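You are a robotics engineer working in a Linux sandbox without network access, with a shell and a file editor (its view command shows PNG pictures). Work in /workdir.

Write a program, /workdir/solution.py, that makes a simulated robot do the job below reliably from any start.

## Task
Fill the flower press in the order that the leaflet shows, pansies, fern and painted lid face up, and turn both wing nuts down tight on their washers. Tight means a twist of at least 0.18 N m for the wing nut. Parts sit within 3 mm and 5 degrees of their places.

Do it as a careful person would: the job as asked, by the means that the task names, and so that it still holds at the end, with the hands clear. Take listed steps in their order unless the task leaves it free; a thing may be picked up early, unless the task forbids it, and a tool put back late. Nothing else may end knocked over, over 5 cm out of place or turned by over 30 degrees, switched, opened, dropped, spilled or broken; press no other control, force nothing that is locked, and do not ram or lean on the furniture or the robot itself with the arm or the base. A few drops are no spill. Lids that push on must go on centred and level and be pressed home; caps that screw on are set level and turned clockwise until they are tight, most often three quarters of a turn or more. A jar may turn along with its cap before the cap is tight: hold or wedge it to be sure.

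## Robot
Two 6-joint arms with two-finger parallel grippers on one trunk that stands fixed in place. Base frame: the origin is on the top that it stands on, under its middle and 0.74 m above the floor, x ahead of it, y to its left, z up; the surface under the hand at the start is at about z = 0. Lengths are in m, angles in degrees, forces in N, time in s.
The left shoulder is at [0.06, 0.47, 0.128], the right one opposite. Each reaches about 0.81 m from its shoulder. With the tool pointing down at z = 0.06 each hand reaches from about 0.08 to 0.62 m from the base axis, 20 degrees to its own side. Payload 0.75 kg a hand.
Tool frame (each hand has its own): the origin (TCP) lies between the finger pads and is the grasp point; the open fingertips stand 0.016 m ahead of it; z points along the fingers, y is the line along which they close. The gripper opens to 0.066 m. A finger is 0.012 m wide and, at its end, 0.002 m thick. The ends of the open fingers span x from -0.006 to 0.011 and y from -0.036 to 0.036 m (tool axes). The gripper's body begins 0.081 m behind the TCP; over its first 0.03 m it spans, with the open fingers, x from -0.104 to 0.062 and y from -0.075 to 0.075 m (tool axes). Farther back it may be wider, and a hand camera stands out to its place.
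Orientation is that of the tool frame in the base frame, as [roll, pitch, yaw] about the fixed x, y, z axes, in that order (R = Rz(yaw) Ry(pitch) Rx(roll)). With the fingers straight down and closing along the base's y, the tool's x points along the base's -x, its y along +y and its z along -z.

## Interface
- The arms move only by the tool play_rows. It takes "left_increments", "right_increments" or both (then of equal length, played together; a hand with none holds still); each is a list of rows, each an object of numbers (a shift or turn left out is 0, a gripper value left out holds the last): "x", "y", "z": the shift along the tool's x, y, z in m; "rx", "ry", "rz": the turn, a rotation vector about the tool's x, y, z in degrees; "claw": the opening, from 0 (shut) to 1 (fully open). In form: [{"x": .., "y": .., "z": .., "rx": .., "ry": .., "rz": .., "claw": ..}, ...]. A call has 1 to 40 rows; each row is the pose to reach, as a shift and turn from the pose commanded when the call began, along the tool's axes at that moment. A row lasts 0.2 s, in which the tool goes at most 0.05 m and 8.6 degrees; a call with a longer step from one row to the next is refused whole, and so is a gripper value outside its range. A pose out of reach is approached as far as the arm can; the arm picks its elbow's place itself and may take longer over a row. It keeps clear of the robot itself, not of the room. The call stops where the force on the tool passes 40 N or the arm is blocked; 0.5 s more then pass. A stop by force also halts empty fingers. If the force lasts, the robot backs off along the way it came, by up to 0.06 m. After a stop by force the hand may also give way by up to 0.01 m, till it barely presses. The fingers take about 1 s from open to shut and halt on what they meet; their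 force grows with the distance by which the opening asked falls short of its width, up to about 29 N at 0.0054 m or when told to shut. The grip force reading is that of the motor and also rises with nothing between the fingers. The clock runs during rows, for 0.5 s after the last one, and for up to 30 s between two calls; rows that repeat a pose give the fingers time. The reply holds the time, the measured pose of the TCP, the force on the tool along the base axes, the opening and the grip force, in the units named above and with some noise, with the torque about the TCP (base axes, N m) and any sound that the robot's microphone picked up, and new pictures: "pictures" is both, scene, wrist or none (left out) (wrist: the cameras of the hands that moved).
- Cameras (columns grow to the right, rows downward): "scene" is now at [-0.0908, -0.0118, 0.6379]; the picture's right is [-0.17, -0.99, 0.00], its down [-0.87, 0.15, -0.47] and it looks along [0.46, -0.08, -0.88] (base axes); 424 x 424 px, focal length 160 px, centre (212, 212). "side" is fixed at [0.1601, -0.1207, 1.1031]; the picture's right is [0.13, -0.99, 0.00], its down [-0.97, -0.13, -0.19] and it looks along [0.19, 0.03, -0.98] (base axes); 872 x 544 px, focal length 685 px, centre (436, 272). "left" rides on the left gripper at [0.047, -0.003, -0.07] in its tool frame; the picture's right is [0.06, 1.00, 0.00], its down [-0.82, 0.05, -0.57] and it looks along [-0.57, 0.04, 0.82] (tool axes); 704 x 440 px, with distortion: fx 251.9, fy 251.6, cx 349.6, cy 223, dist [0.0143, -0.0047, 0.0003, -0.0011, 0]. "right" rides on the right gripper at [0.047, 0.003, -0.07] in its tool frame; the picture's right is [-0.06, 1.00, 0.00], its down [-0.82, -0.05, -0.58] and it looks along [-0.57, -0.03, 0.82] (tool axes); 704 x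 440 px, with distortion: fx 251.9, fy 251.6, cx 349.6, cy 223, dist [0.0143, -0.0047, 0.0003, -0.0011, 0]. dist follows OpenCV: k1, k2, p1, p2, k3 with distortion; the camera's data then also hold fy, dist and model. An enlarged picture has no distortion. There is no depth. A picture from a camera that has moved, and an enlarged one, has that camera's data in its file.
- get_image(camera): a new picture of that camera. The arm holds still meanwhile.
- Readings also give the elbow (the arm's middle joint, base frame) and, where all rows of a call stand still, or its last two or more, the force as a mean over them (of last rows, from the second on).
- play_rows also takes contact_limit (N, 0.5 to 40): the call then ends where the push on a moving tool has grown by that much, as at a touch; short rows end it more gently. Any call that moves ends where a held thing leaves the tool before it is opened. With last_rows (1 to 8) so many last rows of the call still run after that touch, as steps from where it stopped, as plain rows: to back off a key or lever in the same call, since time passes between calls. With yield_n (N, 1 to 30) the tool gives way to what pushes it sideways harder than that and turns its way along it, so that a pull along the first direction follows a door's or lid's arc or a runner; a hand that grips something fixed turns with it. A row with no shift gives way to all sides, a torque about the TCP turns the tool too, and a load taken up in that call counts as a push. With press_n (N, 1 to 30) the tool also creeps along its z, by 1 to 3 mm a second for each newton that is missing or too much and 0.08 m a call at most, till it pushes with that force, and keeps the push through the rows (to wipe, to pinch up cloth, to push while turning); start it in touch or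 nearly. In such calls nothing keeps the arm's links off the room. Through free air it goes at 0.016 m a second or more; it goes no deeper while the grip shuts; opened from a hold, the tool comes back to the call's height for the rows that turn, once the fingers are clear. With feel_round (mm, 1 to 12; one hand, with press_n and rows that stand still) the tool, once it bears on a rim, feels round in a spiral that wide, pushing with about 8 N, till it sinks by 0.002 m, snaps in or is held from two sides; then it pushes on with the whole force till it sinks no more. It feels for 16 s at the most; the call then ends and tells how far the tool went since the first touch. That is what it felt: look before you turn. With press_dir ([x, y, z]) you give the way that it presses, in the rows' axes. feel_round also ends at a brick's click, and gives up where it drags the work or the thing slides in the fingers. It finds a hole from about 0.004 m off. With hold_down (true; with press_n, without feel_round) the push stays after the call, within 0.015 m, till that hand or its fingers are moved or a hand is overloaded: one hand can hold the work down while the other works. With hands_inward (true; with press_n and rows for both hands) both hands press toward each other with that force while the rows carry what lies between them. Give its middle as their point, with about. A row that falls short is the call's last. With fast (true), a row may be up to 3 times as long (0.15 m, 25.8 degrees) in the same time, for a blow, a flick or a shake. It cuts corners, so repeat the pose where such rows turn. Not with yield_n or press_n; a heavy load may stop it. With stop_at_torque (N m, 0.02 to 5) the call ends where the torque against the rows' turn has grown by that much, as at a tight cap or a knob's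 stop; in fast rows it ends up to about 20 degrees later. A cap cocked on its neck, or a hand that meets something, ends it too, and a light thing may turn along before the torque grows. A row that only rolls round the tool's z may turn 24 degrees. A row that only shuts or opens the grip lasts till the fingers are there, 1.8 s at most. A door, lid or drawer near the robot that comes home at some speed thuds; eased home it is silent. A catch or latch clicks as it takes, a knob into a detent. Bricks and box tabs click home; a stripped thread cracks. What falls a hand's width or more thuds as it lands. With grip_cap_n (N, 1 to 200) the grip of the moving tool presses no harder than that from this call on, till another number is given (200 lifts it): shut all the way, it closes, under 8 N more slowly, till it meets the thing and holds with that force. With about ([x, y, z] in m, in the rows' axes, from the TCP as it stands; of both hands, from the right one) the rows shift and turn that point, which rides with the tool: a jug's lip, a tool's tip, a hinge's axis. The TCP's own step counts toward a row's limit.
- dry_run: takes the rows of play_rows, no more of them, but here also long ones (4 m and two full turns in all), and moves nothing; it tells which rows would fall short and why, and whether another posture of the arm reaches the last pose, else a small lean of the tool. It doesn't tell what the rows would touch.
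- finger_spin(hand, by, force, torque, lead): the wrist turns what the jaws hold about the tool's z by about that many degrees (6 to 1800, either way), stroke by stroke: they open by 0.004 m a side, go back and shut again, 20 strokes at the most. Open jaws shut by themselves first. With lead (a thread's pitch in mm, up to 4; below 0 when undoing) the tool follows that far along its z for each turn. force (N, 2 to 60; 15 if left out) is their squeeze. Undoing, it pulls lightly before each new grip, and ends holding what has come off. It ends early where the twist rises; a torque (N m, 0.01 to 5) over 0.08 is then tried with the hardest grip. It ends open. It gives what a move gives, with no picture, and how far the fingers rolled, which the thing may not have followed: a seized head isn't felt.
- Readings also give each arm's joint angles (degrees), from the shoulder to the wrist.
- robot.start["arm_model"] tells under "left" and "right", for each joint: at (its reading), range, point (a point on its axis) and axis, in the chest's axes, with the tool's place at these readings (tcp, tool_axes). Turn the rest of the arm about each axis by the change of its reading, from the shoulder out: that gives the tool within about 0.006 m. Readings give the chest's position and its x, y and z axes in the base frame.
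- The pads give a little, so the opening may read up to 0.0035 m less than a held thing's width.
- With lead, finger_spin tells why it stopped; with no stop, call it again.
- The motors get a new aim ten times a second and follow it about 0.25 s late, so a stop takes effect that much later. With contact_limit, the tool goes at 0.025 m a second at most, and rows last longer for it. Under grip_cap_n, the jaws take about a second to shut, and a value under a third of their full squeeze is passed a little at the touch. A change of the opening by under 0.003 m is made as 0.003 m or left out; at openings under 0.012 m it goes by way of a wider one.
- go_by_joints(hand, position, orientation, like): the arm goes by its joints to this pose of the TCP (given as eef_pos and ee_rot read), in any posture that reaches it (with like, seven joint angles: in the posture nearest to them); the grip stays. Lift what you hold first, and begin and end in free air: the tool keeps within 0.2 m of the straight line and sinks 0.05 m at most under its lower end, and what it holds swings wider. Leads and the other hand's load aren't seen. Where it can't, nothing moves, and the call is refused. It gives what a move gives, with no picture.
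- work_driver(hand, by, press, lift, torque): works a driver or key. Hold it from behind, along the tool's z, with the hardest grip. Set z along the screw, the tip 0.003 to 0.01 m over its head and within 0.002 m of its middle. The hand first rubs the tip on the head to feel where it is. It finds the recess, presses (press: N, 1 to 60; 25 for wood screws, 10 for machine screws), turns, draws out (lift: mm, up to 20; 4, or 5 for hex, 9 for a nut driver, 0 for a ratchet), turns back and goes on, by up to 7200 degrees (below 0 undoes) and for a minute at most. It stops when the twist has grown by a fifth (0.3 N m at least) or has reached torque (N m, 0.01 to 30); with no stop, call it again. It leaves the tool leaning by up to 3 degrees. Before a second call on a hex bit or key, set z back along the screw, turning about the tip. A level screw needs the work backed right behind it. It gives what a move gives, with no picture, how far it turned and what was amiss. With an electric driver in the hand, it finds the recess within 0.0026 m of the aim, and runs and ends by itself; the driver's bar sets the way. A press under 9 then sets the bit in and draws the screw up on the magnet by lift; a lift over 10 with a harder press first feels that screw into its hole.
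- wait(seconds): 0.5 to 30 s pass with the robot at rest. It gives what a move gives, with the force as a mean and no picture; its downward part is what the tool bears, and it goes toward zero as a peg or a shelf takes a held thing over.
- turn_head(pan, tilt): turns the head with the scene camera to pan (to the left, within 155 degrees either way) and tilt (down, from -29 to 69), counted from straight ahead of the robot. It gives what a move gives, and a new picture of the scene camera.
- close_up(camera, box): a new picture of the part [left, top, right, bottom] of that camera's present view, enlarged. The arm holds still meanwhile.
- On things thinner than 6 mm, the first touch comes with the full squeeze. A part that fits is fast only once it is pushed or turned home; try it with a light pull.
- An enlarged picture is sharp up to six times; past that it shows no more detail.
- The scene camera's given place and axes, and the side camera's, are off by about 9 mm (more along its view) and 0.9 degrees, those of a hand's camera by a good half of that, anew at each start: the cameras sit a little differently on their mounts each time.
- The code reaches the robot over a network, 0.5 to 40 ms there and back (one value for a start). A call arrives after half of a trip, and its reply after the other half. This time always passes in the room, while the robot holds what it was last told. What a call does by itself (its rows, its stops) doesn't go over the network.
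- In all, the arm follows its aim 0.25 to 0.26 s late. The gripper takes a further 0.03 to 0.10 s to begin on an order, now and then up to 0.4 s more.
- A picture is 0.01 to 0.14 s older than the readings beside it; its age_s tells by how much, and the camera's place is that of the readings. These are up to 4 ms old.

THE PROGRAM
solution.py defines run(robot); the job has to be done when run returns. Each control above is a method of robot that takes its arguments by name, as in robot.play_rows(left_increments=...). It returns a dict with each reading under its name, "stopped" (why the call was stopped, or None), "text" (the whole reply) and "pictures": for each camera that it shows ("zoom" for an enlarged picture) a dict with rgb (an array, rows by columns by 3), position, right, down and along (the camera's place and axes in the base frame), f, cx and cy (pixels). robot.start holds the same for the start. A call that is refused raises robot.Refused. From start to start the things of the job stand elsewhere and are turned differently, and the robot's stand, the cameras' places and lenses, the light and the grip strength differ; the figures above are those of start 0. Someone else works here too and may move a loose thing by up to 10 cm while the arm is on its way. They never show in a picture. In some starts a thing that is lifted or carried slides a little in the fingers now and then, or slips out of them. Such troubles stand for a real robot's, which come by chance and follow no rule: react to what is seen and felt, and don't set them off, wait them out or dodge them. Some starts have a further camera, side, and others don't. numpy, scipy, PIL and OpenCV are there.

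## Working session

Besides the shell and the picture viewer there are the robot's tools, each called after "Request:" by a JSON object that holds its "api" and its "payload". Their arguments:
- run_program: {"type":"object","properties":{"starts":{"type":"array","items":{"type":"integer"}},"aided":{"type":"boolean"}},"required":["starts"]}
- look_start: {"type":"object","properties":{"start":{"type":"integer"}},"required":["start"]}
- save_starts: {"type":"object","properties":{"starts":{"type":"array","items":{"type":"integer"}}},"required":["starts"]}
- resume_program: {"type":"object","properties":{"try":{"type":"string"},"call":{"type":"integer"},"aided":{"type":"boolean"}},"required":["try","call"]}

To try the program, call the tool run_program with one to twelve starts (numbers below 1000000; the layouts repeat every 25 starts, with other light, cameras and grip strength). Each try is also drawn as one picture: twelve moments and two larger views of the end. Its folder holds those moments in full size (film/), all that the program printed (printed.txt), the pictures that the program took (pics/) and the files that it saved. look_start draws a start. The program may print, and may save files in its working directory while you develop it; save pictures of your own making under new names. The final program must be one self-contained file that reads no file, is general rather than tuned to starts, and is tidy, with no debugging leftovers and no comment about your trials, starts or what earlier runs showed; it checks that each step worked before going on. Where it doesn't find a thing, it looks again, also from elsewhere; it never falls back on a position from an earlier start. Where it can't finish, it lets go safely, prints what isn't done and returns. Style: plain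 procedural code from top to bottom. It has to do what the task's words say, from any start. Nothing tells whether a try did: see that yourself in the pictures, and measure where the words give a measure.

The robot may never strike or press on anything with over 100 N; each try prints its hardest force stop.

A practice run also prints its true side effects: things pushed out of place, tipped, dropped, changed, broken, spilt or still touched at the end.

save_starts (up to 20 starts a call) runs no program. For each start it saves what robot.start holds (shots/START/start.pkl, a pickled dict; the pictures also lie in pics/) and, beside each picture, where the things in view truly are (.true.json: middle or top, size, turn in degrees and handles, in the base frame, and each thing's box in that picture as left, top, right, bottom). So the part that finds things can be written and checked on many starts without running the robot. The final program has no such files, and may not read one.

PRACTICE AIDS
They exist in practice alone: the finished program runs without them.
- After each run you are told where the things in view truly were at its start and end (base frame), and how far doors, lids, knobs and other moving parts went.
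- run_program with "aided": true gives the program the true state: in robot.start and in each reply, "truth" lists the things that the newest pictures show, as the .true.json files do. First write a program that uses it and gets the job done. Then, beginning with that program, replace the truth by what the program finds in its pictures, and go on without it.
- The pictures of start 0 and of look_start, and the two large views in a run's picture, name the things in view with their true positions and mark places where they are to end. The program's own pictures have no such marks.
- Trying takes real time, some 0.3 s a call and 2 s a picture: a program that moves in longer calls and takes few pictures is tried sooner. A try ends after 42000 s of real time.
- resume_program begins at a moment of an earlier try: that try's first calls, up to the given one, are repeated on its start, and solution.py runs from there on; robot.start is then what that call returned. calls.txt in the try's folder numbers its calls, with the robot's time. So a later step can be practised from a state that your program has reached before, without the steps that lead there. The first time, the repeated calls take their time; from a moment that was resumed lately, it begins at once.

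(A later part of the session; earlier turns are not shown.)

```bash
cd /workdir; cat src/p3_hands.py
```

```text
# ---------------------------------------------------------------- looking round

def get_bearings(w):
    for arm in w["arms"]:
        park(w, arm)
    if not any(arm["calibrated"] for arm in w["arms"]):
        find_board(w)
    for arm in w["arms"]:
        if not arm["calibrated"]:
            calibrate_hand(w, arm)
            park(w, arm)


def survey(w):
    """With the arms out of the way, picture the board and note where it is bare."""
    halves = [block((-0.2, 0.2), (-0.02 * side, 0.46 * side), (0, 0.05)) for side in (1, -1)]
    w["views"] = [study(head_picture(w, corners), w["head"]) for corners in halves]
    cells = level_grid((0, 0), BOARD + 0.01, 0.003, MAT)
    left, right = (sample(view["colours"]["mat"], project(view, cells)) > 0.5 for view in w["views"])
    inner = (abs(cells[..., :2]) < BOARD - 0.012).all(-1)
    taken = ~np.where(cells[..., 1] > 0, left, right) & inner
    taken = grow(ndimage.binary_opening(taken, np.ones((2, 2))), 1)
    w["maps"] = dict(cells=cells, room=ndimage.distance_transform_edt(~taken) * 0.003,
                     tops=cells[::2, ::2][taken[::2, ::2]] + 0.02 * UP)


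def see(w, arm):
    """A picture from one hand, less the fingers of both."""
    view = study(look(w, arm), arm)
    poses = [hand_pose(w, each) for each in w["arms"]]
    return without(view, [p + solid @ R.T for each, (p, R) in zip(w["arms"], poses) for solid in finger_solids(each["gap"])])


def rated(w, things):
    """The things that are likely enough and not in the press, the surest first; one that was missed before counts less."""
    things = [dict(thing, score=thing["score"] - 0.15 * sum(kind == thing["kind"] and norm(p - thing["p"]) < 0.02 for kind, p in w["missed"]))
              for thing in things if thing["kind"] in STAGES or apart(thing, w["press"]) > 0.03]
    return sorted([thing for thing in things if thing["score"] > 0.58], key=lambda thing: -thing["score"])


def press_solids(w):
    """The press as far as it is filled, with room round its studs for what sits on them."""
    press = w["press"]
    radius = 0.02 if press["kind"] == FILLED else 0.004
    posts = [press["p"] + disc(radius, (0.05, 0.085), x) @ press["R"].T for x in (-STUD, STUD)]
    return placed_solids(press["kind"], press["p"], press["R"]) + posts


def in_view(w, kind, views):
    if kind in STAGES:
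        return rated(w, [thing for thing in scan(views, kind, MAT) if (abs(thing["p"][:2]) < BOARD).all()])
    return rated(w, scan([without(view, press_solids(w)) for view in views], kind, MAT if kind == "nut" else RISER))


def locate(w, kind):
    """The loose parts of a kind. Where the head shows none, the hands look from several places."""
    found = in_view(w, kind, w["views"])
    for x, y, yaw in ((-0.2, 0.2, 0), (-0.1, 0.3, 90), (-0.02, 0.24, 150)):
        if not found:
            views = []
            for arm in w["arms"]:
                move(w, arm, np.array([x, arm["side"] * y, 0.2]), tool_down(-arm["side"] * yaw * RAD), speed=0.2)
                views.append(see(w, arm))
                park(w, arm)
            found = in_view(w, kind, views)
    if not found:
        raise Setback(f"no camera shows the {kind}")
    #D say('located', kind, [('%.2f' % t['score'], middle_of(t)[:2] * 1000) for t in found[:4]])
    return found


def stack_top(w):
    return MAT + PARTS[w["press"]["kind"]]["height"]


def on_press(w, x, height):
    """The point at x along the press and at a height over the floor of the board's frame."""
    return np.r_[(w["press"]["p"] + x * w["press"]["R"][:, 0])[:2], height]


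# ---------------------------------------------------------------- room for the hand

# Boxes that hold the hand above its fingertips, as lowest and highest corner in the tool frame.
HAND_BOXES = np.array([[[-0.025, -0.078, -0.102], [0.028, 0.078, -0.07]], [[0.03, -0.015, -0.1], [0.066, 0.015, -0.068]],
                       [[-0.115, -0.03, -0.145], [-0.04, 0.03, -0.094]], [[-0.04, -0.03, -0.2], [0.03, 0.03, -0.1]]])
STUD_TIP = MAT + STUD_TOP


def clearance(w, p, R, gap):
    """The least distance of the hand, but for its fingertips, from the board and what stands on it."""
    fingers = [[[-half, min(side * gap / 2, side * (gap / 2 + thick)), z - 0.03], [half + 0.004, max(side * gap / 2, side * (gap / 2 + thick)), z]]
               for side in (-1, 1) for z, half, thick in ((-0.012, 0.022, 0.02), (-0.042, 0.03, 0.024))]
    boxes = np.r_[HAND_BOXES, fingers]
    studs = [on_press(w, x, z) for x in (-STUD, STUD) for z in np.arange(STUD_TIP, 0.03, -0.005)]
    lid = w["press"]["p"] + block(np.linspace(-0.095, 0.095, 20), (-0.025, 0, 0.025), [stack_top(w) - MAT]) @ w["press"]["R"].T
    points = (np.r_[w["maps"]["tops"], studs, lid] - p) @ R
    points = points[norm(points) < 0.23]
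    outside = np.maximum(boxes[:, None, 0] - points, points - boxes[:, None, 1])
    lowest = min((p + block(*box.T) @ R.T)[:, 2].min() for box in boxes)
    return min(lowest - MAT, np.min(norm(np.maximum(outside, 0)) + np.minimum(outside.max(-1), 0), initial=1))


def held_pose(w, arm):
    p, R = hand_pose(w, arm)
    return p + R @ arm["held"]["p"], R @ arm["held"]["R"]


def tool_pose(arm, p, R):
    """The pose of the tool that gives the held part this pose."""
    axes = R @ arm["held"]["R"].T
    return p - axes @ arm["held"]["p"], axes


def hang(arm, R):
    """How far the fingers and what they hold reach below the grasp point, with the tool turned to R."""
    solids = finger_solids(arm["gap"])
    if arm["held"]:
        solids += placed_solids(arm["held"]["kind"], arm["held"]["p"], arm["held"]["R"])
    return -(np.concatenate(solids) @ R[2]).min()


def free_height(w, arm, R):
    """The height at which the hand and its load pass over all that stands on the board."""
    if arm["held"] and arm["held"]["kind"] in STAGES:
        return 0.045 + hang(arm, R)
    return STUD_TIP + 0.015 + 0.01 * any("nut" in fitted for fitted in w["fitted"].values()) + hang(arm, R)


def lift_clear(w, arm):
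    rise(w, arm, free_height(w, arm, hand_pose(w, arm)[1]))


def lean_to_reach(w, arm, p, R):
    origin, axes = w["board"]
    outward = p - axes.T @ (arm["shoulder"] - origin)
    axis = np.cross(outward, UP) / norm(outward[:2])
    leaned = [turn(angle * RAD * axis) @ R for angle in range(0, 31, 2)]
    return next((option for option in leaned if ease(w, arm, p, option) > -2 * RAD), R)


def travel(w, arm, p, R):
    """Rise, then cross the board to above a pose."""
    lift_clear(w, arm)
    above = np.r_[p[:2], max(p[2], free_height(w, arm, R))]
    move(w, arm, above, lean_to_reach(w, arm, above, R), speed=0.12 if arm["held"] else 0.2)


# ---------------------------------------------------------------- taking and setting down

# The grip on each kind, the place on the pads that meets it, and how far from its middle a layer is taken.
SQUEEZE = dict(card=14, felt=14, pansies=14, fern=14, lid=20, washer=12, nut=15)
PAD = np.array([0.003, 0, TIP])
OFF_MIDDLE = 0.035

# A lying nut is taken with the hand leaning one way, and stood up with it leaning the other way.
NUT_LEANS = ((-18, 50), (24, -42))


def is_lying(thing):
    return thing["kind"] == "nut" and tilt_of(thing["R"]) > 30 * RAD


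def grips_on(arm, thing):
    """Ways to grip a part: the tool's place and axes, and a small mark against the less liked ones."""
    kind, p, R = thing["kind"], thing["p"], thing["R"]
    if is_lying(thing):
        # It rests on its hub and one wing, and the hand slants with the wings so as not to squeeze them out.
        slant = np.sign(R[2, 1]) * np.clip(abs(R[2, 1]) - 5 * RAD, 0, 12 * RAD)
        axes = [turn(slant * np.cross(R[:, 1], UP)) @ tool_down(heading(R[:, 2]) + np.pi * (lean > 0), lean * RAD) for lean, _ in NUT_LEANS]
        tips = (p + WING_TIPS @ R.T).mean(0)
        grips = [(np.r_[tips[:2], MAT] - A @ (PAD + [0.002 * np.sign(-A[2, 0]), 0, 0]), A, 0.1 * k) for k, A in enumerate(axes)]
    elif kind == "nut":
        axes = [tool_down(heading(R[:, 0]) + yaw) for yaw in (0, np.pi)]
        grips = [(p + R[:, 2] * 0.005 + TIP * UP, A, 0) for A in axes]
    elif kind == "washer":
        axes = [tool_down(yaw * RAD) for yaw in range(0, 360, 15)]
        grips = [(p - 0.002 * UP - A @ PAD, A, 0.1 * abs(A[1, 0])) for A in axes]
    elif kind in STAGES:
        ways = [(R @ tool_down(yaw, lean * RAD), x, abs(x) + abs(lean) / 100) for yaw in (0, np.pi)
                for x in (-0.025, 0, 0.025) for lean in (-16, -8, 0, 8, 16)]
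        grips = [(p + R @ [x, 0, 0.005] - A @ PAD, A, mark) for A, x, mark in ways]
    else:
        axes = [R @ tool_down(yaw) for yaw in (0, np.pi)]
        grips = [(p + OFF_MIDDLE * A[:, 0] - 0.002 * R[:, 2] - A @ PAD, A, 0.3 * (arm["side"] * A[0, 0] < 0 and kind in PRINTS)) for A in axes]
    ends = block((-0.002, 0.008), np.array([-0.5, 0.5]) * PARTS[kind]["width"], [TIP])
    return [(np.r_[p[:2], max(p[2], MAT - (ends @ A[2]).min())], A, mark) for p, A, mark in grips]


def opening_for(kind):
    return min(PARTS[kind]["width"] + 0.014, OPENING)


def best_grip(w, arm, thing, view=None):
    """The grip that the arm reaches with most room to spare: its merit (under 0 if none will do), place and axes."""
    view = view or w["views"][int(thing["p"][1] < 0)]
    gap, options = opening_for(thing["kind"]), []
    for p, R, mark in grips_on(arm, thing):
        spare = ease(w, arm, p, R) / (12 * RAD) + 0.5
        if spare < 0:
            options.append((spare, p, R))
            continue
        feet = p + block((-0.002, 0.003, 0.008), np.outer((-1, 1), gap / 2 + np.array([-0.003, 0, 0.003])).ravel(), [TIP]) @ R.T
        pixels = project(view, feet)[None]
        crowded = (sample(view["seen"], pixels) * (1 - sample(view["colours"]["mat"], pixels))).mean()
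        room = clearance(w, p, R, gap) / 0.008
        options.append((min(spare, room, 1.5) * (1 - 0.7 * crowded) * (1 - mark), p, R))
    return max(options, key=lambda grip: grip[0])


def best_arm(w, thing):
    merit, arm = max(((best_grip(w, arm, thing)[0], arm) for arm in w["arms"]), key=lambda pair: pair[0])
    if merit < 0:
        w["missed"].append((thing["kind"], thing["p"]))
        raise Setback(f"neither hand can grip the {thing['kind']} where it lies")
    return arm


def snap_to_rest(thing):
    """A part that is seen level and near the board or its risers lies exactly so."""
    if tilt_of(thing["R"]) < 3 * RAD:
        for level in (MAT, RISER):
            if abs(thing["p"][2] - level) < 0.003:
                return dict(thing, p=np.r_[thing["p"][:2], level], R=rot_z(heading(thing["R"][:, 0])))
    return thing


def look_closer(w, arm, thing, half):
    """Find a part again in the hand's camera."""
    view = see(w, arm)
    level = MAT if is_lying(thing) else thing["p"][2]
    found = [t for t in measure(view, thing["kind"], np.r_[middle_of(thing)[:2], level], half) if t["score"] > 0.55]
    if not found:
        w["missed"].append((thing["kind"], thing["p"]))
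        raise Setback(f"the hand's camera does not show the {thing['kind']} where it was seen before")
    thing = max(found, key=lambda t: t["score"] - 3 * norm(middle_of(t) - middle_of(thing)))
    rested = snap_to_rest(thing)
    if rested is not thing:
        p, R, _ = fit_outline(view, thing["kind"], rested["p"], rested["R"], freedom(x=0.002, yaw=3), 0.002)
        thing = dict(thing, p=p, R=R)
    #D say('closer', thing['kind'], '%.2f' % thing['score'], middle_of(thing) * 1000, 'tilt %.0f' % (tilt_of(thing['R']) / RAD), 'roll %.0f' % (np.arcsin(thing['R'][2, 1]) / RAD), trs(w, thing['kind'], near=thing['p']))
    return thing, view


def take(w, arm, thing):
    """Look at a part from far and from near, grip it and make sure that it is held."""
    kind = thing["kind"]
    _, p, R = best_grip(w, arm, thing)
    set_fingers(w, arm, OPENING)
    travel(w, arm, p, tool_down(heading(-R[:, 0])))
    thing, view = look_closer(w, arm, thing, 0.06)
    merit, p, R = best_grip(w, arm, thing, view)
    if merit < 0:
        raise Setback(f"the {arm['name']} hand has no room to grip the {kind}")
    hover = (PARTS[kind]["height"] + 0.008) * UP
    travel(w, arm, p, R)
    set_fingers(w, arm, opening_for(kind))
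    move(w, arm, p + hover, lean_to_reach(w, arm, p + hover, R), speed=0.1)
    thing, _ = look_closer(w, arm, thing, 0.012)
    p, R, _ = min(grips_on(arm, thing), key=lambda grip: norm(grip[0] - p) + 0.1 * norm(turn_vector(grip[1] @ R.T)))
    settle(w, arm, p, R, min(hover[2] / 2 + 0.002, 0.012), within=0.0012 if is_plate(kind) else 0.0007)
    dip(w, arm, p[2] - 0.002 * is_lying(thing))
    set_fingers(w, arm, 0, SQUEEZE.get(kind, 25), bearing_down=is_lying(thing))
    p, R = hand_pose(w, arm)
    #D say('gripped', hs(w, arm))
    if abs(arm["gap"] - PARTS[kind]["width"] + 0.001) > 0.0035:
        raise Setback(f"the fingers shut to {arm['gap'] * 1000:.0f} mm, not on the {kind}")

    # Shutting centres the part between the fingers, and squares a flat-sided one with them.
    place, axes = R.T @ (thing["p"] - p), R.T @ thing["R"]
    if is_plate(kind):
        square = turn(np.cross(axes[:, 1], [0, np.sign(axes[1, 1]), 0]))
        place, axes = PAD + square @ (place - PAD), square @ axes
    place[1] -= (place + axes @ WING_TIPS.mean(0) * (kind == "nut"))[1]
    arm["held"] = dict(kind=kind, p=place, R=axes, gap=arm["gap"], origin=thing)


def measure_hold(w, arm, view):
    """See how the part sits in the fingers now. Gives how far that is from how it sat before."""
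    held, (p, R) = arm["held"], hand_pose(w, arm)
    kind, before = held["kind"], held_pose(w, arm)
    free = np.kron(np.eye(2), R) * ([0.004, 0.001, 0.003, RAD, 6 * RAD, RAD] if is_plate(kind) else [0.003, 0.001, 0.0015, 0, 0, 3 * RAD])
    place, axes, share = fit_outline(view, kind, *before, free, 0.002)
    #D say('first %.2f' % share)
    if share < (0.75 if is_plate(kind) else 0.55):
        free[3:, 4] = 6 * RAD * R[:, 1]
        tries = [(before[0] + R @ [x, 0, z], turn(R[:, 1] * pitch * RAD) @ before[1])
                 for x in (-0.006, 0, 0.006) for z in (0, 0.003) for pitch in (-12, -4, 0, 4, 12)]
        place, axes, share = max([(place, axes, share + 0.05)] + [fit_outline(view, kind, *guess, free, 0.004) for guess in tries], key=lambda fit: fit[2])
    if share < 0.4:
        raise Setback(f"the {kind} is not seen between the fingers")
    moved = norm(np.concatenate(placed_solids(kind, place, axes)) - np.concatenate(placed_solids(kind, *before))).max()
    held.update(p=R.T @ (place - p), R=R.T @ axes)
    #D say('hold %.2f moved %.1f' % (share, moved * 1000), held['p'] * 1000, 'z', held['R'][:2, 2] / RAD, 'at', place * 1000, 'tilt', axes[:2, 2] / RAD, trs(w, kind, near=place))
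    return moved


def let_go(w, arm):
    arm["held"] = None
    set_fingers(w, arm, min(arm["gap"] + 0.016, OPENING))
    lift_clear(w, arm)


def set_down(w, arm, p, R, floor=MAT):
    """Stand the held part on the board or its risers, with the tool above p and turned to R."""
    travel(w, arm, p, R)
    settle(w, arm, np.r_[p[:2], floor + hang(arm, R)], R, 0.01, within=0.002, tries=3)
    dip(w, arm, floor + hang(arm, R) + (0.001 if arm["held"]["kind"] == "nut" else 0))
    #D say('down', hs(w, arm))
    let_go(w, arm)


def put_back(w, arm):
    thing = arm["held"]["origin"]
    set_down(w, arm, *tool_pose(arm, thing["p"], thing["R"]), floor=MAT if thing["kind"] == "nut" else thing["p"][2])


def set_aside(w, arm, near, taker, keep_off=None):
    """Set the held part down on bare board within the taker's reach, as near to a point as there is room.

    A nut is stood on its foot; if the hand cannot turn it that far at once, it is laid on its side for a second go.
    """
    held, maps = arm["held"], w["maps"]
    if held["kind"] == "nut" and abs(held["R"][2, 2]) < 0.85:
        leans = np.linspace(0, NUT_LEANS[int(held["R"][0, 2] > 0)][1] * RAD, 26)
        tilts = np.array([tilt_of(tool_down(0, lean) @ held["R"]) for lean in leans])
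        lean = leans[-1] if tilts[-1] < 36 * RAD else leans[abs(tilts - 87 * RAD).argmin()]
        options = [tool_down(yaw * RAD, lean) for yaw in range(0, 360, 20)]
    else:
        options = [rot_z(yaw * RAD) @ held["R"].T for yaw in range(0, 360, 45)]
    radius = PARTS[held["kind"]]["width"] / 2 + 0.018
    usable = (maps["room"] > radius) & (abs(maps["cells"][..., :2]) < BOARD - radius).all(-1)
    spots = maps["cells"][::3, ::3][usable[::3, ::3]]
    for spot in spots[np.argsort(norm(spots[:, :2] - near[:2]))]:
        if ease(w, taker, spot + 0.05 * UP, tool_down(0)) < 2 * RAD:
            continue
        choices = []
        for R in options:
            thing = dict(kind=held["kind"], p=spot, R=rot_z(heading((R @ held["R"])[:, 0])))
            p = np.r_[(spot - R @ held["p"])[:2], MAT + hang(arm, R)]
            cells = (spine(thing)[None, :, :2] - maps["cells"][0, 0, :2]) / 0.003
            if (ease(w, arm, p, R) > 0 and sample(maps["room"] * usable, cells).min() > radius
                    and (not keep_off or apart(thing, keep_off) > radius + 0.045)):
                choices.append((min(ease(w, arm, p, R) / (20 * RAD), clearance(w, p, R, opening_for(held["kind"])) / 0.015), p, R))
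        merit, p, R = max(choices, key=lambda choice: choice[0], default=(0, None, None))
        if merit > 0.3:
            return set_down(w, arm, p, R)
    raise Setback(f"there is no room to set the {held['kind']} down")
```

```bash
cd /workdir; cat src/p4_task.py; cat dev/debug.py; cat dev/m0.py; tail -5 solution.py | cut -c1-200
```

```text
# ---------------------------------------------------------------- the work place

def work_place(w):
    """Where the press is to stand: along the near edge of the board, between the two arms."""
    return dict(w["press"], p=np.array([-0.145, -w["board"][0][1], MAT]), R=rot_z(np.pi / 2))


def find_press(w):
    """Place the press, with its x axis toward the stud of the left arm."""
    press = w["press"]
    found = in_view(w, press["kind"], w["views"])
    unsure, w["press in doubt"] = "p" not in press or w["press in doubt"], False
    if unsure and not found:
        found = locate(w, press["kind"])
    if found:
        seen = dict(press, p=np.r_[found[0]["p"][:2], MAT], R=rot_z(heading(found[0]["R"][:, 0]) % np.pi))
        if unsure or norm(spine(seen) - spine(press)).max() > 0.008:
            press.update(seen)
    #D say('press', ['%.2f' % t['score'] for t in found], press['p'] * 1000, '%.1f' % (heading(press['R'][:, 0]) / RAD), trs(w, 'base'))


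def is_at_work_place(w):
    press, goal = w["press"], work_place(w)
    ends = [on_press(w, STUD * side, MAT) - goal["p"] - goal["R"] @ [STUD * side, 0, 0] for side in (1, -1)]
    reach = [ease(w, arm, on_press(w, STUD * arm["side"], STUD_TIP + 0.04), tool_down(0)) for arm in w["arms"]]
    return norm(np.array(ends)).max() < 0.03 and min(reach) > 2 * RAD and abs(press["p"][0]) < BOARD[0] - 0.025


def is_in_the_way(w, thing):
    return apart(thing, work_place(w)) < PARTS[thing["kind"]]["width"] / 2 + (0.055 if thing["kind"] == "nut" else 0.036)


def shift_part(w, thing, taker=None):
    """Move a part out of the work place and toward the arm that is to take it; a nut is stood up on the way."""
    arm = taker if taker and best_grip(w, taker, thing)[0] > 0.2 else best_arm(w, thing)
    taker, goal = taker or arm, work_place(w)
    take(w, arm, thing)
    rise(w, arm, 0.06)
    measure_hold(w, arm, see(w, arm))
    near = goal["p"] + [0.015, 0.22 * taker["side"], 0] if thing["kind"] == "nut" else thing["p"]
    set_aside(w, arm, near, taker, goal if arm is taker else None)


def is_ready_for(w, arm, thing):
    return not is_lying(thing) and best_grip(w, arm, thing)[0] > 0.2


def ready_a_nut(w):
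    """Stand one more nut up beside the work place, on the side of the arm that will need it. Gives whether one needed that."""
    takers = [arm for arm in w["arms"] if "nut" not in w["fitted"][arm["side"]]]
    nuts = sorted(in_view(w, "nut", w["views"])[:len(takers)], key=lambda nut: -nut["p"][1])
    #D say('nuts', [('%.2f' % t['score'], middle_of(t)[:2] * 1000, round(tilt_of(t['R']) / RAD)) for t in nuts])
    if len(nuts) < len(takers):
        takers = [max(takers, key=lambda arm: best_grip(w, arm, nut)[0]) for nut in nuts]
    waiting = [(nut, arm) for nut, arm in zip(nuts, takers) if is_in_the_way(w, nut) or not is_ready_for(w, arm, nut)]
    if waiting:
        shift_part(w, *max(waiting, key=lambda pair: best_grip(w, pair[1], pair[0])[0]))
    return bool(waiting)


def move_press(w):
    """Clear the work place and stand the press there."""
    if ready_a_nut(w):
        return
    goal = work_place(w)
    if sample(w["maps"]["room"], (spine(goal)[None, :, :2] - w["maps"]["cells"][0, 0, :2]) / 0.003).min() < 0.03:
        for kind in dict.fromkeys(LEAFLET + ["washer"]):
            for thing in in_view(w, kind, w["views"]):
                if is_in_the_way(w, thing):
                    return shift_part(w, thing)
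    arm = best_arm(w, w["press"])
    w["press in doubt"] = True
    take(w, arm, w["press"])
    options = [tool_pose(arm, goal["p"], goal["R"] @ rot_z(yaw)) for yaw in (0, np.pi)]
    if any(w["fitted"].values()):
        options = [min(options, key=lambda pose: norm(turn_vector(pose[1] @ hand_pose(w, arm)[1].T)))]
    set_down(w, arm, *max(options, key=lambda pose: ease(w, arm, *pose)))
    w["press"] = goal


# ---------------------------------------------------------------- onto the studs

def along_press(w, arm):
    """Tool axes that point down, with the camera looking toward the other arm's end of the press."""
    return w["press"]["R"] @ tool_down(np.pi * (arm["side"] > 0))


def seat_of(w, arm, kind):
    """Where a part comes to rest on the press."""
    return on_press(w, 0 if is_plate(kind) else STUD * arm["side"], stack_top(w) + PARTS["washer"]["height"] * (kind == "nut"))


def view_press(w, arm, kind):
    """A picture of the press from above the seat of a part."""
    travel(w, arm, on_press(w, arm["side"] * (OFF_MIDDLE if is_plate(kind) else STUD + 0.02), 0), along_press(w, arm))
    return see(w, arm)


def measure_press(w, arm, view):
    """Place the press by its body, and then exactly by those studs that are to take a part."""
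    press = w["press"]
    if arm["held"]:
        view = without(view, placed_solids(arm["held"]["kind"], *held_pose(w, arm)))
    fits = [fit_outline(view, press["kind"], guess, press["R"], freedom(x=0.004, yaw=3), 0.004) for guess in around(press["p"], 0.005)]
    p, R, share = max(fits, key=lambda fit: fit[2])
    #D say('body %.2f' % share, p * 1000, '%.1f' % (heading(R[:, 0]) / RAD), trs(w, 'base'))
    if arm["held"] and share > 0.5:
        free = freedom(x=0.002, yaw=press["kind"] != FILLED)
        if press["kind"] == FILLED:
            view = without(view, [p + disc(0.02, (0.05, 0.09), -STUD * arm["side"]) @ R.T])
        guesses = p + block(np.linspace(-0.004, 0.004, 5), (-0.002, 0, 0.002), [0]) @ R.T
        p, R, _ = max((fit_outline(view, "studs", guess, R, free, 0.0015) for guess in guesses), key=lambda fit: fit[2])
        p, R, share = fit_outline(view, "studs", p, R, free, 0.001)
        #D say('studs %.2f' % share, p * 1000, '%.1f' % (heading(R[:, 0]) / RAD))
    if share < 0.5:
        w["press in doubt"] = True
        raise Setback("the hand's camera does not show the press where it was")
    press.update(p=p, R=R)


def over_studs(w, arm, height):
    """The pose of the tool that has the held part in line with the studs, with its underside at that height."""
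    kind = arm["held"]["kind"]
    poses = [tool_pose(arm, np.r_[seat_of(w, arm, kind)[:2], height], w["press"]["R"] @ rot_z(yaw * RAD))
             for yaw in range(0, 360, 180 if is_plate(kind) else 5)]
    return max(poses, key=lambda pose: pose[1][:, 0] @ along_press(w, arm)[:, 0])


def bring_over(w, arm):
    """Carry the held part to where the studs show beside it, look, and then line it up just above them."""
    kind = arm["held"]["kind"]
    p, R = over_studs(w, arm, STUD_TIP + 0.012)
    travel(w, arm, p + R @ dict(washer=[-0.03, 0, 0], nut=[0.052, 0, 0]).get(kind, [0.02, 0.047 * arm["side"], 0]), R)
    view = see(w, arm)
    measure_hold(w, arm, view)
    measure_press(w, arm, view)
    for _ in range(3):
        travel(w, arm, *over_studs(w, arm, STUD_TIP))
        if measure_hold(w, arm, see(w, arm)) < 0.003:
            p, R = over_studs(w, arm, STUD_TIP - 0.001)
            if settle(w, arm, p, R, 0.007, within=0.0005, lever=0.08 * is_plate(kind), slant=(2.5 if kind == "washer" else 1.5) * RAD):
                #D say('over', hs(w, arm), held_pose(w, arm)[0] * 1000, '%.1f' % (heading(held_pose(w, arm)[1][:, 0]) / RAD))
                return
    raise Setback(f"the {kind} does not stay in line with the studs")


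def thread_on(w, arm):
    """Pass the held part over the studs and let it go: a layer or washer at its seat, a nut once its thread has caught."""
    kind = arm["held"]["kind"]
    w["in doubt"] = (arm, kind)
    for _ in range(3 if is_plate(kind) else 1):
        bring_over(w, arm)
        dip(w, arm, over_studs(w, arm, STUD_TIP - 0.007)[0][2])
        #D say('dipped', hs(w, arm), held_pose(w, arm)[0] * 1000, '%.1f' % (heading(held_pose(w, arm)[1][:, 0]) / RAD))
        if measure_hold(w, arm, see(w, arm)) < 0.0025 and held_pose(w, arm)[0][2] < STUD_TIP - 0.004:
            if kind == "nut":
                roll(w, arm, min(130 * RAD, 170 * RAD - arm["q"][5]), step=8 * RAD, stop_at_torque=0.15)
            else:
                move(w, arm, *over_studs(w, arm, stack_top(w) + 0.003), speed=0.04, free=False)
                #D say('slid', hs(w, arm), held_pose(w, arm)[0] * 1000, '%.1f' % (heading(held_pose(w, arm)[1][:, 0]) / RAD))
            return let_go(w, arm)
    raise Setback(f"the {kind} does not go onto the studs")


def seated_pose(w, arm, kind, view):
    """The pose of a part that is seen on the studs, at or near its seat; None if it is not there."""
    seat, axes = seat_of(w, arm, kind), w["press"]["R"]
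    if kind == "nut":
        guesses = [(seat + z * UP, rot_z(yaw * RAD)) for z in (0.0015, 0.0055) for yaw in range(0, 180, 15)]
        fits = [fit_outline(view, kind, p, R, freedom(0.002, 0.003, 0.5, 10), 0.003) for p, R in guesses]
    else:
        fits = [fit_outline(view, kind, seat, axes, freedom(0.003, 0.004, 2, 2) if is_plate(kind) else freedom(0.002, 0.001), 0.004)]
    p, R, share = max(fits, key=lambda fit: fit[2])
    filled = overlap(view, kind, p, R)
    #D say('seated', kind, '%.2f %.2f' % (share, filled), (p - seat) * 1000, R[:2, 2] / RAD, trs(w, kind, near=seat))
    if share + filled > 0.9 and norm((p - seat)[:2]) < 0.004 and -0.002 < (p - seat)[2] < (0.011 if kind == "nut" else 0.002) and tilt_of(R) < 2 * RAD:
        return p, R
    return None


def check_fitting(w):
    """Look whether the part that was last brought to the press sits on it, and count it if it does."""
    arm, kind = w["in doubt"]
    seated = seated_pose(w, arm, kind, view_press(w, arm, kind))
    w["in doubt"] = None
    if not seated:
        raise Setback(f"the {kind} is not seen in its place on the press")
    if is_plate(kind):
        w["press"]["kind"] = STAGES[STAGES.index(w["press"]["kind"]) + 1]
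    else:
        w["fitted"][arm["side"]].append(kind)


def add_layer(w):
    thing = locate(w, LEAFLET[STAGES.index(w["press"]["kind"])])[0]
    arm = best_arm(w, thing)
    take(w, arm, thing)
    thread_on(w, arm)
    check_fitting(w)


def add_to_stud(w, arm, kind):
    """Put a washer or a nut on the arm's stud, or first move it to where that arm can take it."""
    found = locate(w, kind)[:sum(kind not in fitted for fitted in w["fitted"].values())]
    thing = max(found, key=lambda thing: arm["side"] * thing["p"][1])
    if not is_ready_for(w, arm, thing):
        return shift_part(w, thing, arm)
    take(w, arm, thing)
    thread_on(w, arm)
    check_fitting(w)


# ---------------------------------------------------------------- turning the nuts

# Height of the grasp point with the fingers beside the wings, and the twist to reach: well over the 0.18 N m asked for.
WING_HEIGHT = 0.0945
TWIST = 0.3


def hold_press(w, arm):
    """Grip the press by the arm's end of its base, leaning out of the other hand's way."""
    set_fingers(w, arm, OPENING)
    measure_press(w, arm, view_press(w, arm, "washer"))
    R = w["press"]["R"] @ tool_down(np.pi * (arm["side"] < 0), -20 * RAD)
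    p = on_press(w, 0.075 * arm["side"], MAT + 0.008) - R @ PAD
    travel(w, arm, p, R)
    settle(w, arm, p + 0.06 * UP, R, 0, within=0.0015, tries=4)
    move(w, arm, p, R, speed=0.04)
    set_fingers(w, arm, 0, 20)
    #D say('holding', hs(w, arm))
    if abs(arm["gap"] - PARTS["base"]["width"]) > 0.004:
        raise Setback(f"the fingers shut to {arm['gap'] * 1000:.0f} mm, not on the press")


def straddle_nut(w, arm):
    """Put the open fingers on both sides of the nut's wings. Gives its place and how far it is above its washer."""
    set_fingers(w, arm, 0.05)
    view = view_press(w, arm, "nut")
    measure_press(w, arm, view)
    seated = seated_pose(w, arm, "nut", view)
    if not seated:
        raise Setback("the nut is not seen on its stud")
    p, R = seated
    axes = [tool_down(heading(R[:, 1]) + yaw) for yaw in (0, np.pi)]
    R = min(axes, key=lambda A: wrap(joints_for(w, arm, p, A)[5] - 15 * RAD))
    goal = np.r_[p[:2], WING_HEIGHT] - R @ [0.001, 0, 0]
    travel(w, arm, goal, R)
    settle(w, arm, goal, R, 0, within=0.0008, lever=0)
    #D nutstate(w, arm, 'straddled')
    return goal, p[2] - seat_of(w, arm, "nut")[2]


def stay_at(w, arm, goal):
    """Rolling shakes the arm's joints free of their friction, and the hand may then creep; lead it back."""
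    p, R = hand_pose(w, arm)
    if norm(goal - p) > 0.002:
        #D say('drifted', (goal - p) * 1000)
        settle(w, arm, goal, tool_down(heading(-R[:, 0])), 0, within=0.0015, lever=0, tries=3)


def run_down(w, arm, goal, height):
    """Push the wings round with half-shut fingers, half a turn a stroke, until the nut meets its washer."""
    for _ in range(int(height / 0.0005) + 2):
        set_fingers(w, arm, 0.019)
        if roll(w, arm, 120 * RAD - arm["aim"][5], stop_at_torque=0.1):
            break
        set_fingers(w, arm, 0.048)
        roll(w, arm, -222 * RAD)
        stay_at(w, arm, goal)
    #D nutstate(w, arm, 'run down')


def twist_tight(w, arm, goal):
    """Grip the nut by its hub and turn it in small steps. Gives whether the twist, less the wrist's friction, got high enough."""
    def twist_after(angle):
        stopped = roll(w, arm, angle, step=5 * RAD, stop_at_torque=TWIST + 0.15)
        return stopped, arm["torque"][2]

    roll(w, arm, -9 * RAD)
    friction = np.mean([twist_after(3 * RAD)[1] for _ in range(3)])
    stay_at(w, arm, goal)
    set_fingers(w, arm, 0)
    #D nutstate(w, arm, 'hub friction %.2f' % friction)
    twists = [0]
    while arm["aim"][5] < 160 * RAD and abs(arm["gap"] - 2 * HUB) < 0.004:
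        stopped, twist = twist_after(10 * RAD)
        twists.append(twist - friction)
        if stopped or min(twists[-2:]) > TWIST:
            #D nutstate(w, arm, 'twisted %s' % np.round(twists, 2).tolist())
            return not stopped or "torque" in stopped
    #D nutstate(w, arm, 'not tight %s' % np.round(twists, 2).tolist())
    return False


def screw_down(w, arm):
    helper = next(other for other in w["arms"] if other is not arm)
    hold_press(w, helper)
    tight = False
    for _ in range(8):
        goal, height = straddle_nut(w, arm)
        if height > 0.001:
            run_down(w, arm, goal, height)
        else:
            tight = twist_tight(w, arm, goal)
        let_go(w, arm)
        fix_command(w, arm)
        if tight:
            break
    park(w, arm)
    let_go(w, helper)
    if not tight:
        raise Setback("the nut does not turn down tight")
    w["fitted"][arm["side"]].append("twist")


# ---------------------------------------------------------------- the job

def left_to_do(w):
    """The steps that remain, in their order, each with its words, its function and that function's further arguments."""
    steps = [(f"put on layer {n + 1} ({kind})", add_layer, ()) for n, kind in enumerate(LEAFLET)][STAGES.index(w["press"]["kind"]):]
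    for arm in w["arms"]:
        if "washer" not in w["fitted"][arm["side"]]:
            steps.append((f"put on the {arm['name']} washer", add_to_stud, (arm, "washer")))
    for arm in w["arms"]:
        if "nut" not in w["fitted"][arm["side"]]:
            steps.append((f"put on the {arm['name']} wing nut", add_to_stud, (arm, "nut")))
        if "twist" not in w["fitted"][arm["side"]]:
            steps.append((f"tighten the {arm['name']} wing nut", screw_down, (arm,)))
    if w["fitted"][1].count("twist") < 2:
        steps.append(("make sure that the left wing nut has stayed tight", screw_down, (w["arms"][0],)))
    return steps


def free_hands(w):
    """After a setback, put back what is held and draw both hands clear."""
    for arm in sorted(w["arms"], key=lambda arm: -hand_pose(w, arm)[0][2]):
        if arm["held"] and arm["gap"] > arm["held"]["gap"] - 0.004:
            try:
                lift_clear(w, arm)
                fix_command(w, arm)
                put_back(w, arm)
                w["in doubt"] = None
            except Setback as setback:
                print(f"Setback: {setback}.")
        let_go(w, arm)
        fix_command(w, arm)


def next_step(w):
    get_bearings(w)
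    survey(w)
    find_press(w)
    if w["in doubt"]:
        check_fitting(w)
    elif not is_at_work_place(w):
        move_press(w)
    else:
        _, step, arguments = left_to_do(w)[0]
        step(w, *arguments)


def make_world(robot):
    """All that is known of the robot and the job, in one dictionary."""
    return {"robot": robot, "arms": [make_arm(robot.start, name) for name in ("left", "right")], "board": (np.zeros(3), np.eye(3)),
            "press": dict(kind="base"), "fitted": {1: [], -1: []}, "in doubt": None, "press in doubt": False, "missed": []}


def do_job(w):
    shaken, idle = False, 0
    while left_to_do(w) and idle < 24:
        remaining = len(left_to_do(w))
        try:
            if shaken:
                free_hands(w)
            shaken = False
            next_step(w)
        except (Setback, w["robot"].Refused) as setback:
            print(f"Setback: {setback}.")
            #D say('SETBACK', setback); w['setbacks'] = w.get('setbacks', 0) + 1
            shaken = True
        idle = 0 if len(left_to_do(w)) < remaining else idle + 1
        #D if not shaken: mark(w, left_to_do(w)[0][0] if left_to_do(w) else 'end')
        #D if w.get('setbacks', 0) >= _MAXSET: break
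    try:
        if shaken:
            free_hands(w)
        for arm in w["arms"]:
            park(w, arm)
    except (Setback, w["robot"].Refused) as setback:
        print(f"Setback: {setback}.")
    for words, _, _ in left_to_do(w):
        print(f"Not done: {words}.")


def run(robot):
    do_job(make_world(robot))

# ======== development wrapper (not part of the final program)
import pickle as _pk, copy as _cp, base64 as _b64, zlib as _zl, traceback as _tb, sys as _sys, time as _time
np.set_printoptions(precision=1, suppress=True, linewidth=200)
_LOG = []; _W = {}; _MARK = {}; _TXT = []; _MAXSET = 12
class _Rob:
    def __init__(s, r):
        s._r = r; s.start = r.start; s.Refused = r.Refused; s.truth = r.start.get('truth'); s.last = r.start
        s._keep('start', {}, r.start)
    def _keep(s, name, kw, rep):
        q = dict(rep); q['pictures'] = {c: {k: v for k, v in p.items() if k != 'rgb'} for c, p in rep.get('pictures', {}).items()}
        f = _sys._getframe(); st = []
        while f and len(st) < 12:
            st.append(f.f_code.co_name); f = f.f_back
        ws = _W.get('w')
        snap = _cp.deepcopy({k: v for k, v in ws.items() if k not in ('robot', 'head', 'maps', 'views')}) if ws and q['pictures'] else None
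        if snap and 'head' in ws: snap['head'] = {k: ws['head'][k] for k in 'pR'}
        _LOG.append((name, kw, q, st[2:], snap))
    def __getattr__(s, name):
        def call(**kw):
            rep = getattr(s._r, name)(**kw); s._keep(name, kw, rep)
            if rep.get('truth') and rep.get('pictures'): s.truth = rep['truth']
            if 'time_s' in rep: s.last = rep
            if rep.get('stopped'): say('STOPPED', _LOG[-1][3][:5], rep['stopped'][:90])
            if rep.get('sound'): say('SOUND', rep['sound'])
            return rep
        return call
def mark(w, name):
    take_readings(w, w['robot'].wait(seconds=0.5))
    n = len(_LOG) - 1 + _BASE
    _MARK[n] = _pk.dumps({k: (dict(v, rgb=v['rgb'] * 0) if k == 'head' else v) for k, v in w.items() if k not in ('robot', 'views', 'maps')})
    say('MARK next:', name, 't=%.0f cpu=%.0f' % (w['robot'].last['time_s'], _time.process_time()))
def say(*a): _TXT.append('[%d] ' % (len(_LOG) - 1 + _BASE) + ' '.join(map(str, a)))
def run(robot):
    r = _Rob(robot)
    try:
        if _STATE:
            w = _pk.loads(_zl.decompress(_b64.b64decode(_STATE))); w['robot'] = r; w['setbacks'] = 0
        else:
            w = make_world(r)
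        _W['w'] = w
        if r.truth: true_board(w)
        main(w, bool(_STATE))
    except Exception:
        print(_tb.format_exc()[-900:]); say(_tb.format_exc())
    finally:
        print('calls', len(_LOG), 'cpu %.0f' % _time.process_time(), 'setbacks', _W['w'].get('setbacks', 0))
        open('dbg.txt', 'w').write('\n'.join(_TXT) + '\n')
        open('log.pkl.z', 'wb').write(_zl.compress(_pk.dumps((_LOG, _MARK))))
def main(w, resumed): do_job(w)
_print = print
def print(*a):
    if not str(a[0]).startswith(('Setback', 'Not done')): _print(*a)
    elif str(a[0]).startswith('Not done') and not _W.get('nd'): _W['nd'] = 1; _print(*a)
def true_board(w):
    if 'tb' not in w:
        T = w['robot'].start['truth']
        ys = {'felt': (0.408, -0.156), 'corr': (0.324, 0.156, -0.408), 'fern': (0.24,), 'pans': (-0.24,), 'pain': (-0.324,)}
        b = [t for t in T if 'project board' in t['name']][0]
        A, B = [], []
        for t in T:
            if t['name'][:4] in ys and 'centre' in t:
                y = min(ys[t['name'][:4]], key=lambda y: abs(y - t['centre'][1] + b['centre'][1]))
                A.append(y); B.append(t['centre'][:2])
        c = np.polyfit(A, np.array(B), 1)
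        R = rot_z(np.arctan2(-c[0, 0], c[0, 1]))
        w['tb'] = (np.r_[c[1], 0] - 0.02 * R[:, 0], R)
    return w['tb']
def tru(w, name, fresh=None):
    if not w['robot'].truth: return []
    name = 'press base' if name in STAGES else dict(pansies='pansy', nut='wing nut', lid='press lid', card='corr').get(name, name)
    if fresh: w['robot'].get_image(camera=fresh)
    o, R = true_board(w)
    return [(R.T @ (np.array(t['centre']) - o), wrap(t['yaw'] * RAD - heading(R[:, 0])), t['tilt']) for t in w['robot'].truth if name in t['name'] and 'centre' in t and 'yaw' in t]
def trs(w, name, fresh=None, near=None):
    T = tru(w, name, fresh)
    if near is not None: T = sorted(T, key=lambda t: norm(t[0] - near))[:1]
    return '| ' + ' '.join('%s y%.0f t%s' % (p * 1000, y / RAD, t) for p, y, t in T)
def hs(w, a):
    p, R = hand_pose(w, a); r = w['robot'].last; n = a['name']
    return '%s p%s yaw%.1f z%s gap%.1f gf%.1f F%s T%s' % (n[0], p * 1000, heading(-R[:, 0]) / RAD, R[:2, 2] / RAD, r[n + '_finger_gap'] * 1000, r[n + '_grip_force'], np.array(r[n + '_wrist_force']), r[n + '_ft_torque'])
def nutstate(w, a, label):
    r = w['robot']; r.truth = r.last.get('truth') or r.truth
    say(label, hs(w, a), 'q5 %.0f' % (a['q'][5] / RAD), trs(w, 'nut', near=hand_pose(w, a)[0]), trs(w, 'base'))

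    say(label, hs(w, a), 'q5 %.0f' % (a['q'][5] / RAD), trs(w, 'nut', near=hand_pose(w, a)[0]), trs(w, 'base'))


_BASE=0
_STATE=''
```

Request:
{"api": "run_program", "payload": {"starts": [3,6], "aided": true}}

```text
start 3: the program ran to its end; ended at 1991 s after 937 calls; force stops 0; side effects: none; picture: runs/029_start3/film.png
truly, at the start (base frame, m): flower press base middle [0.456, -0.03, 0.05], turned 15.0 degrees; corrugated card middle [0.397, 0.065, 0.023], turned -180.0 degrees; pansy blotter middle [0.398, -0.331, 0.023], turned -180.0 degrees; felt pad middle [0.398, -0.247, 0.023], turned -180.0 degrees; corrugated card middle [0.397, 0.233, 0.023], turned -180.0 degrees; fern blotter middle [0.397, 0.149, 0.023], turned -180.0 degrees; felt pad middle [0.397, 0.317, 0.023], turned -180.0 degrees; corrugated card middle [0.398, -0.499, 0.023], turned -180.0 degrees; painted press lid middle [0.398, -0.415, 0.027], turned -180.0 degrees; thick washer middle [0.307, 0.004, 0.023], turned 90.0 degrees; thick washer middle [0.308, -0.186, 0.023], turned 90.0 degrees; wing nut middle [0.253, 0.196, 0.02], turned 13.0 degrees; wing nut middle [0.215, 0.007, 0.02], turned -131.0 degrees; flower press project board middle [0.377, -0.091, 0.011], turned -90.0 degrees; red cloth weight middle [0.663, 0.238, 0.05], turned 90.0 degrees; flower press leaflet middle [0.727, -0.108, 0.133], turned -90.0 degrees
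truly, at the end (base frame, m): flower press base middle [0.235, 0.005, 0.05], turned 90.0 degrees; corrugated card middle [0.235, 0.006, 0.056], turned -89.0 degrees; pansy blotter middle [0.235, 0.006, 0.036], turned -89.0 degrees; felt pad middle [0.235, 0.005, 0.04], turned -89.0 degrees; corrugated card middle [0.235, 0.005, 0.032], turned 91.0 degrees; fern blotter middle [0.235, 0.006, 0.048], turned -89.0 degrees; felt pad middle [0.235, 0.006, 0.052], turned 91.0 degrees; corrugated card middle [0.234, 0.006, 0.044], turned -89.0 degrees; painted press lid middle [0.235, 0.005, 0.064], turned -89.0 degrees; thick washer middle [0.234, 0.086, 0.071], turned 1.0 degrees; thick washer middle [0.236, -0.075, 0.071], turned -179.0 degrees; wing nut middle [0.257, 0.209, 0.02], turned 60.0 degrees; wing nut middle [0.235, 0.085, 0.083], turned 102.0 degrees; dress form middle [0.65, 0.62, 0.424], turned to -0.0 degrees (shut 0.0, open 360.0)
truly, parts that move: dress form turns from 0 (shut) to 360 (open) degrees: -0 at the start, -0 to -0 on the way, -0 at the end
Not done: put on the right wing nut.
calls 938 cpu 480 setbacks 12

start 6: the program ran to its end; ended at 1389 s after 704 calls; force stops 0; side effects: none; picture: runs/029_start6/film.png
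truly, at the start (base frame, m): flower press base middle [0.467, -0.101, 0.05], turned 118.0 degrees; corrugated card middle [0.374, 0.042, 0.023], turned -179.0 degrees; pansy blotter middle [0.377, -0.354, 0.023], turned -179.0 degrees; felt pad middle [0.377, -0.27, 0.023], turned -179.0 degrees; corrugated card middle [0.372, 0.21, 0.023], turned -179.0 degrees; fern blotter middle [0.373, 0.126, 0.023], turned -179.0 degrees; felt pad middle [0.371, 0.294, 0.023], turned -179.0 degrees; corrugated card middle [0.379, -0.522, 0.023], turned -179.0 degrees; painted press lid middle [0.378, -0.438, 0.027], turned -179.0 degrees; thick washer middle [0.284, -0.02, 0.023], turned 91.0 degrees; thick washer middle [0.286, -0.21, 0.023], turned 91.0 degrees; wing nut middle [0.215, -0.039, 0.02], turned 12.0 degrees; wing nut middle [0.189, -0.221, 0.02], turned 170.0 degrees; flower press project board middle [0.355, -0.115, 0.011], turned -89.0 degrees; red cloth weight middle [0.663, 0.238, 0.05], turned 90.0 degrees; flower press leaflet middle [0.713, -0.096, 0.133], turned -82.0 degrees
truly, at the end (base frame, m): flower press base middle [0.209, 0.001, 0.05], turned 91.0 degrees; corrugated card middle [0.208, 0.001, 0.032], turned 90.0 degrees; pansy blotter middle [0.208, 0.001, 0.036], turned -89.0 degrees; felt pad middle [0.208, 0.0, 0.04], turned -89.0 degrees; corrugated card middle [0.208, 0.002, 0.044], turned 90.0 degrees; fern blotter middle [0.208, 0.001, 0.048], turned -89.0 degrees; felt pad middle [0.208, 0.001, 0.051], turned 91.0 degrees; corrugated card middle [0.208, 0.002, 0.055], turned -89.0 degrees; painted press lid middle [0.208, 0.0, 0.063], turned -89.0 degrees; thick washer middle [0.284, -0.01, 0.02], turned 118.0 degrees; thick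 washer middle [0.286, -0.208, 0.023], turned 91.0 degrees; wing nut middle [0.224, 0.216, 0.023], turned -39.0 degrees; wing nut middle [0.233, -0.183, 0.023], turned 48.0 degrees; dress form middle [0.65, 0.62, 0.424], turned to -0.0 degrees (shut 0.0, open 360.0)
truly, parts that move: dress form turns from 0 (shut) to 360 (open) degrees: -0 at the start, -0 to -0 on the way, -0 at the end
Not done: put on the left washer.
calls 705 cpu 271 setbacks 12
```

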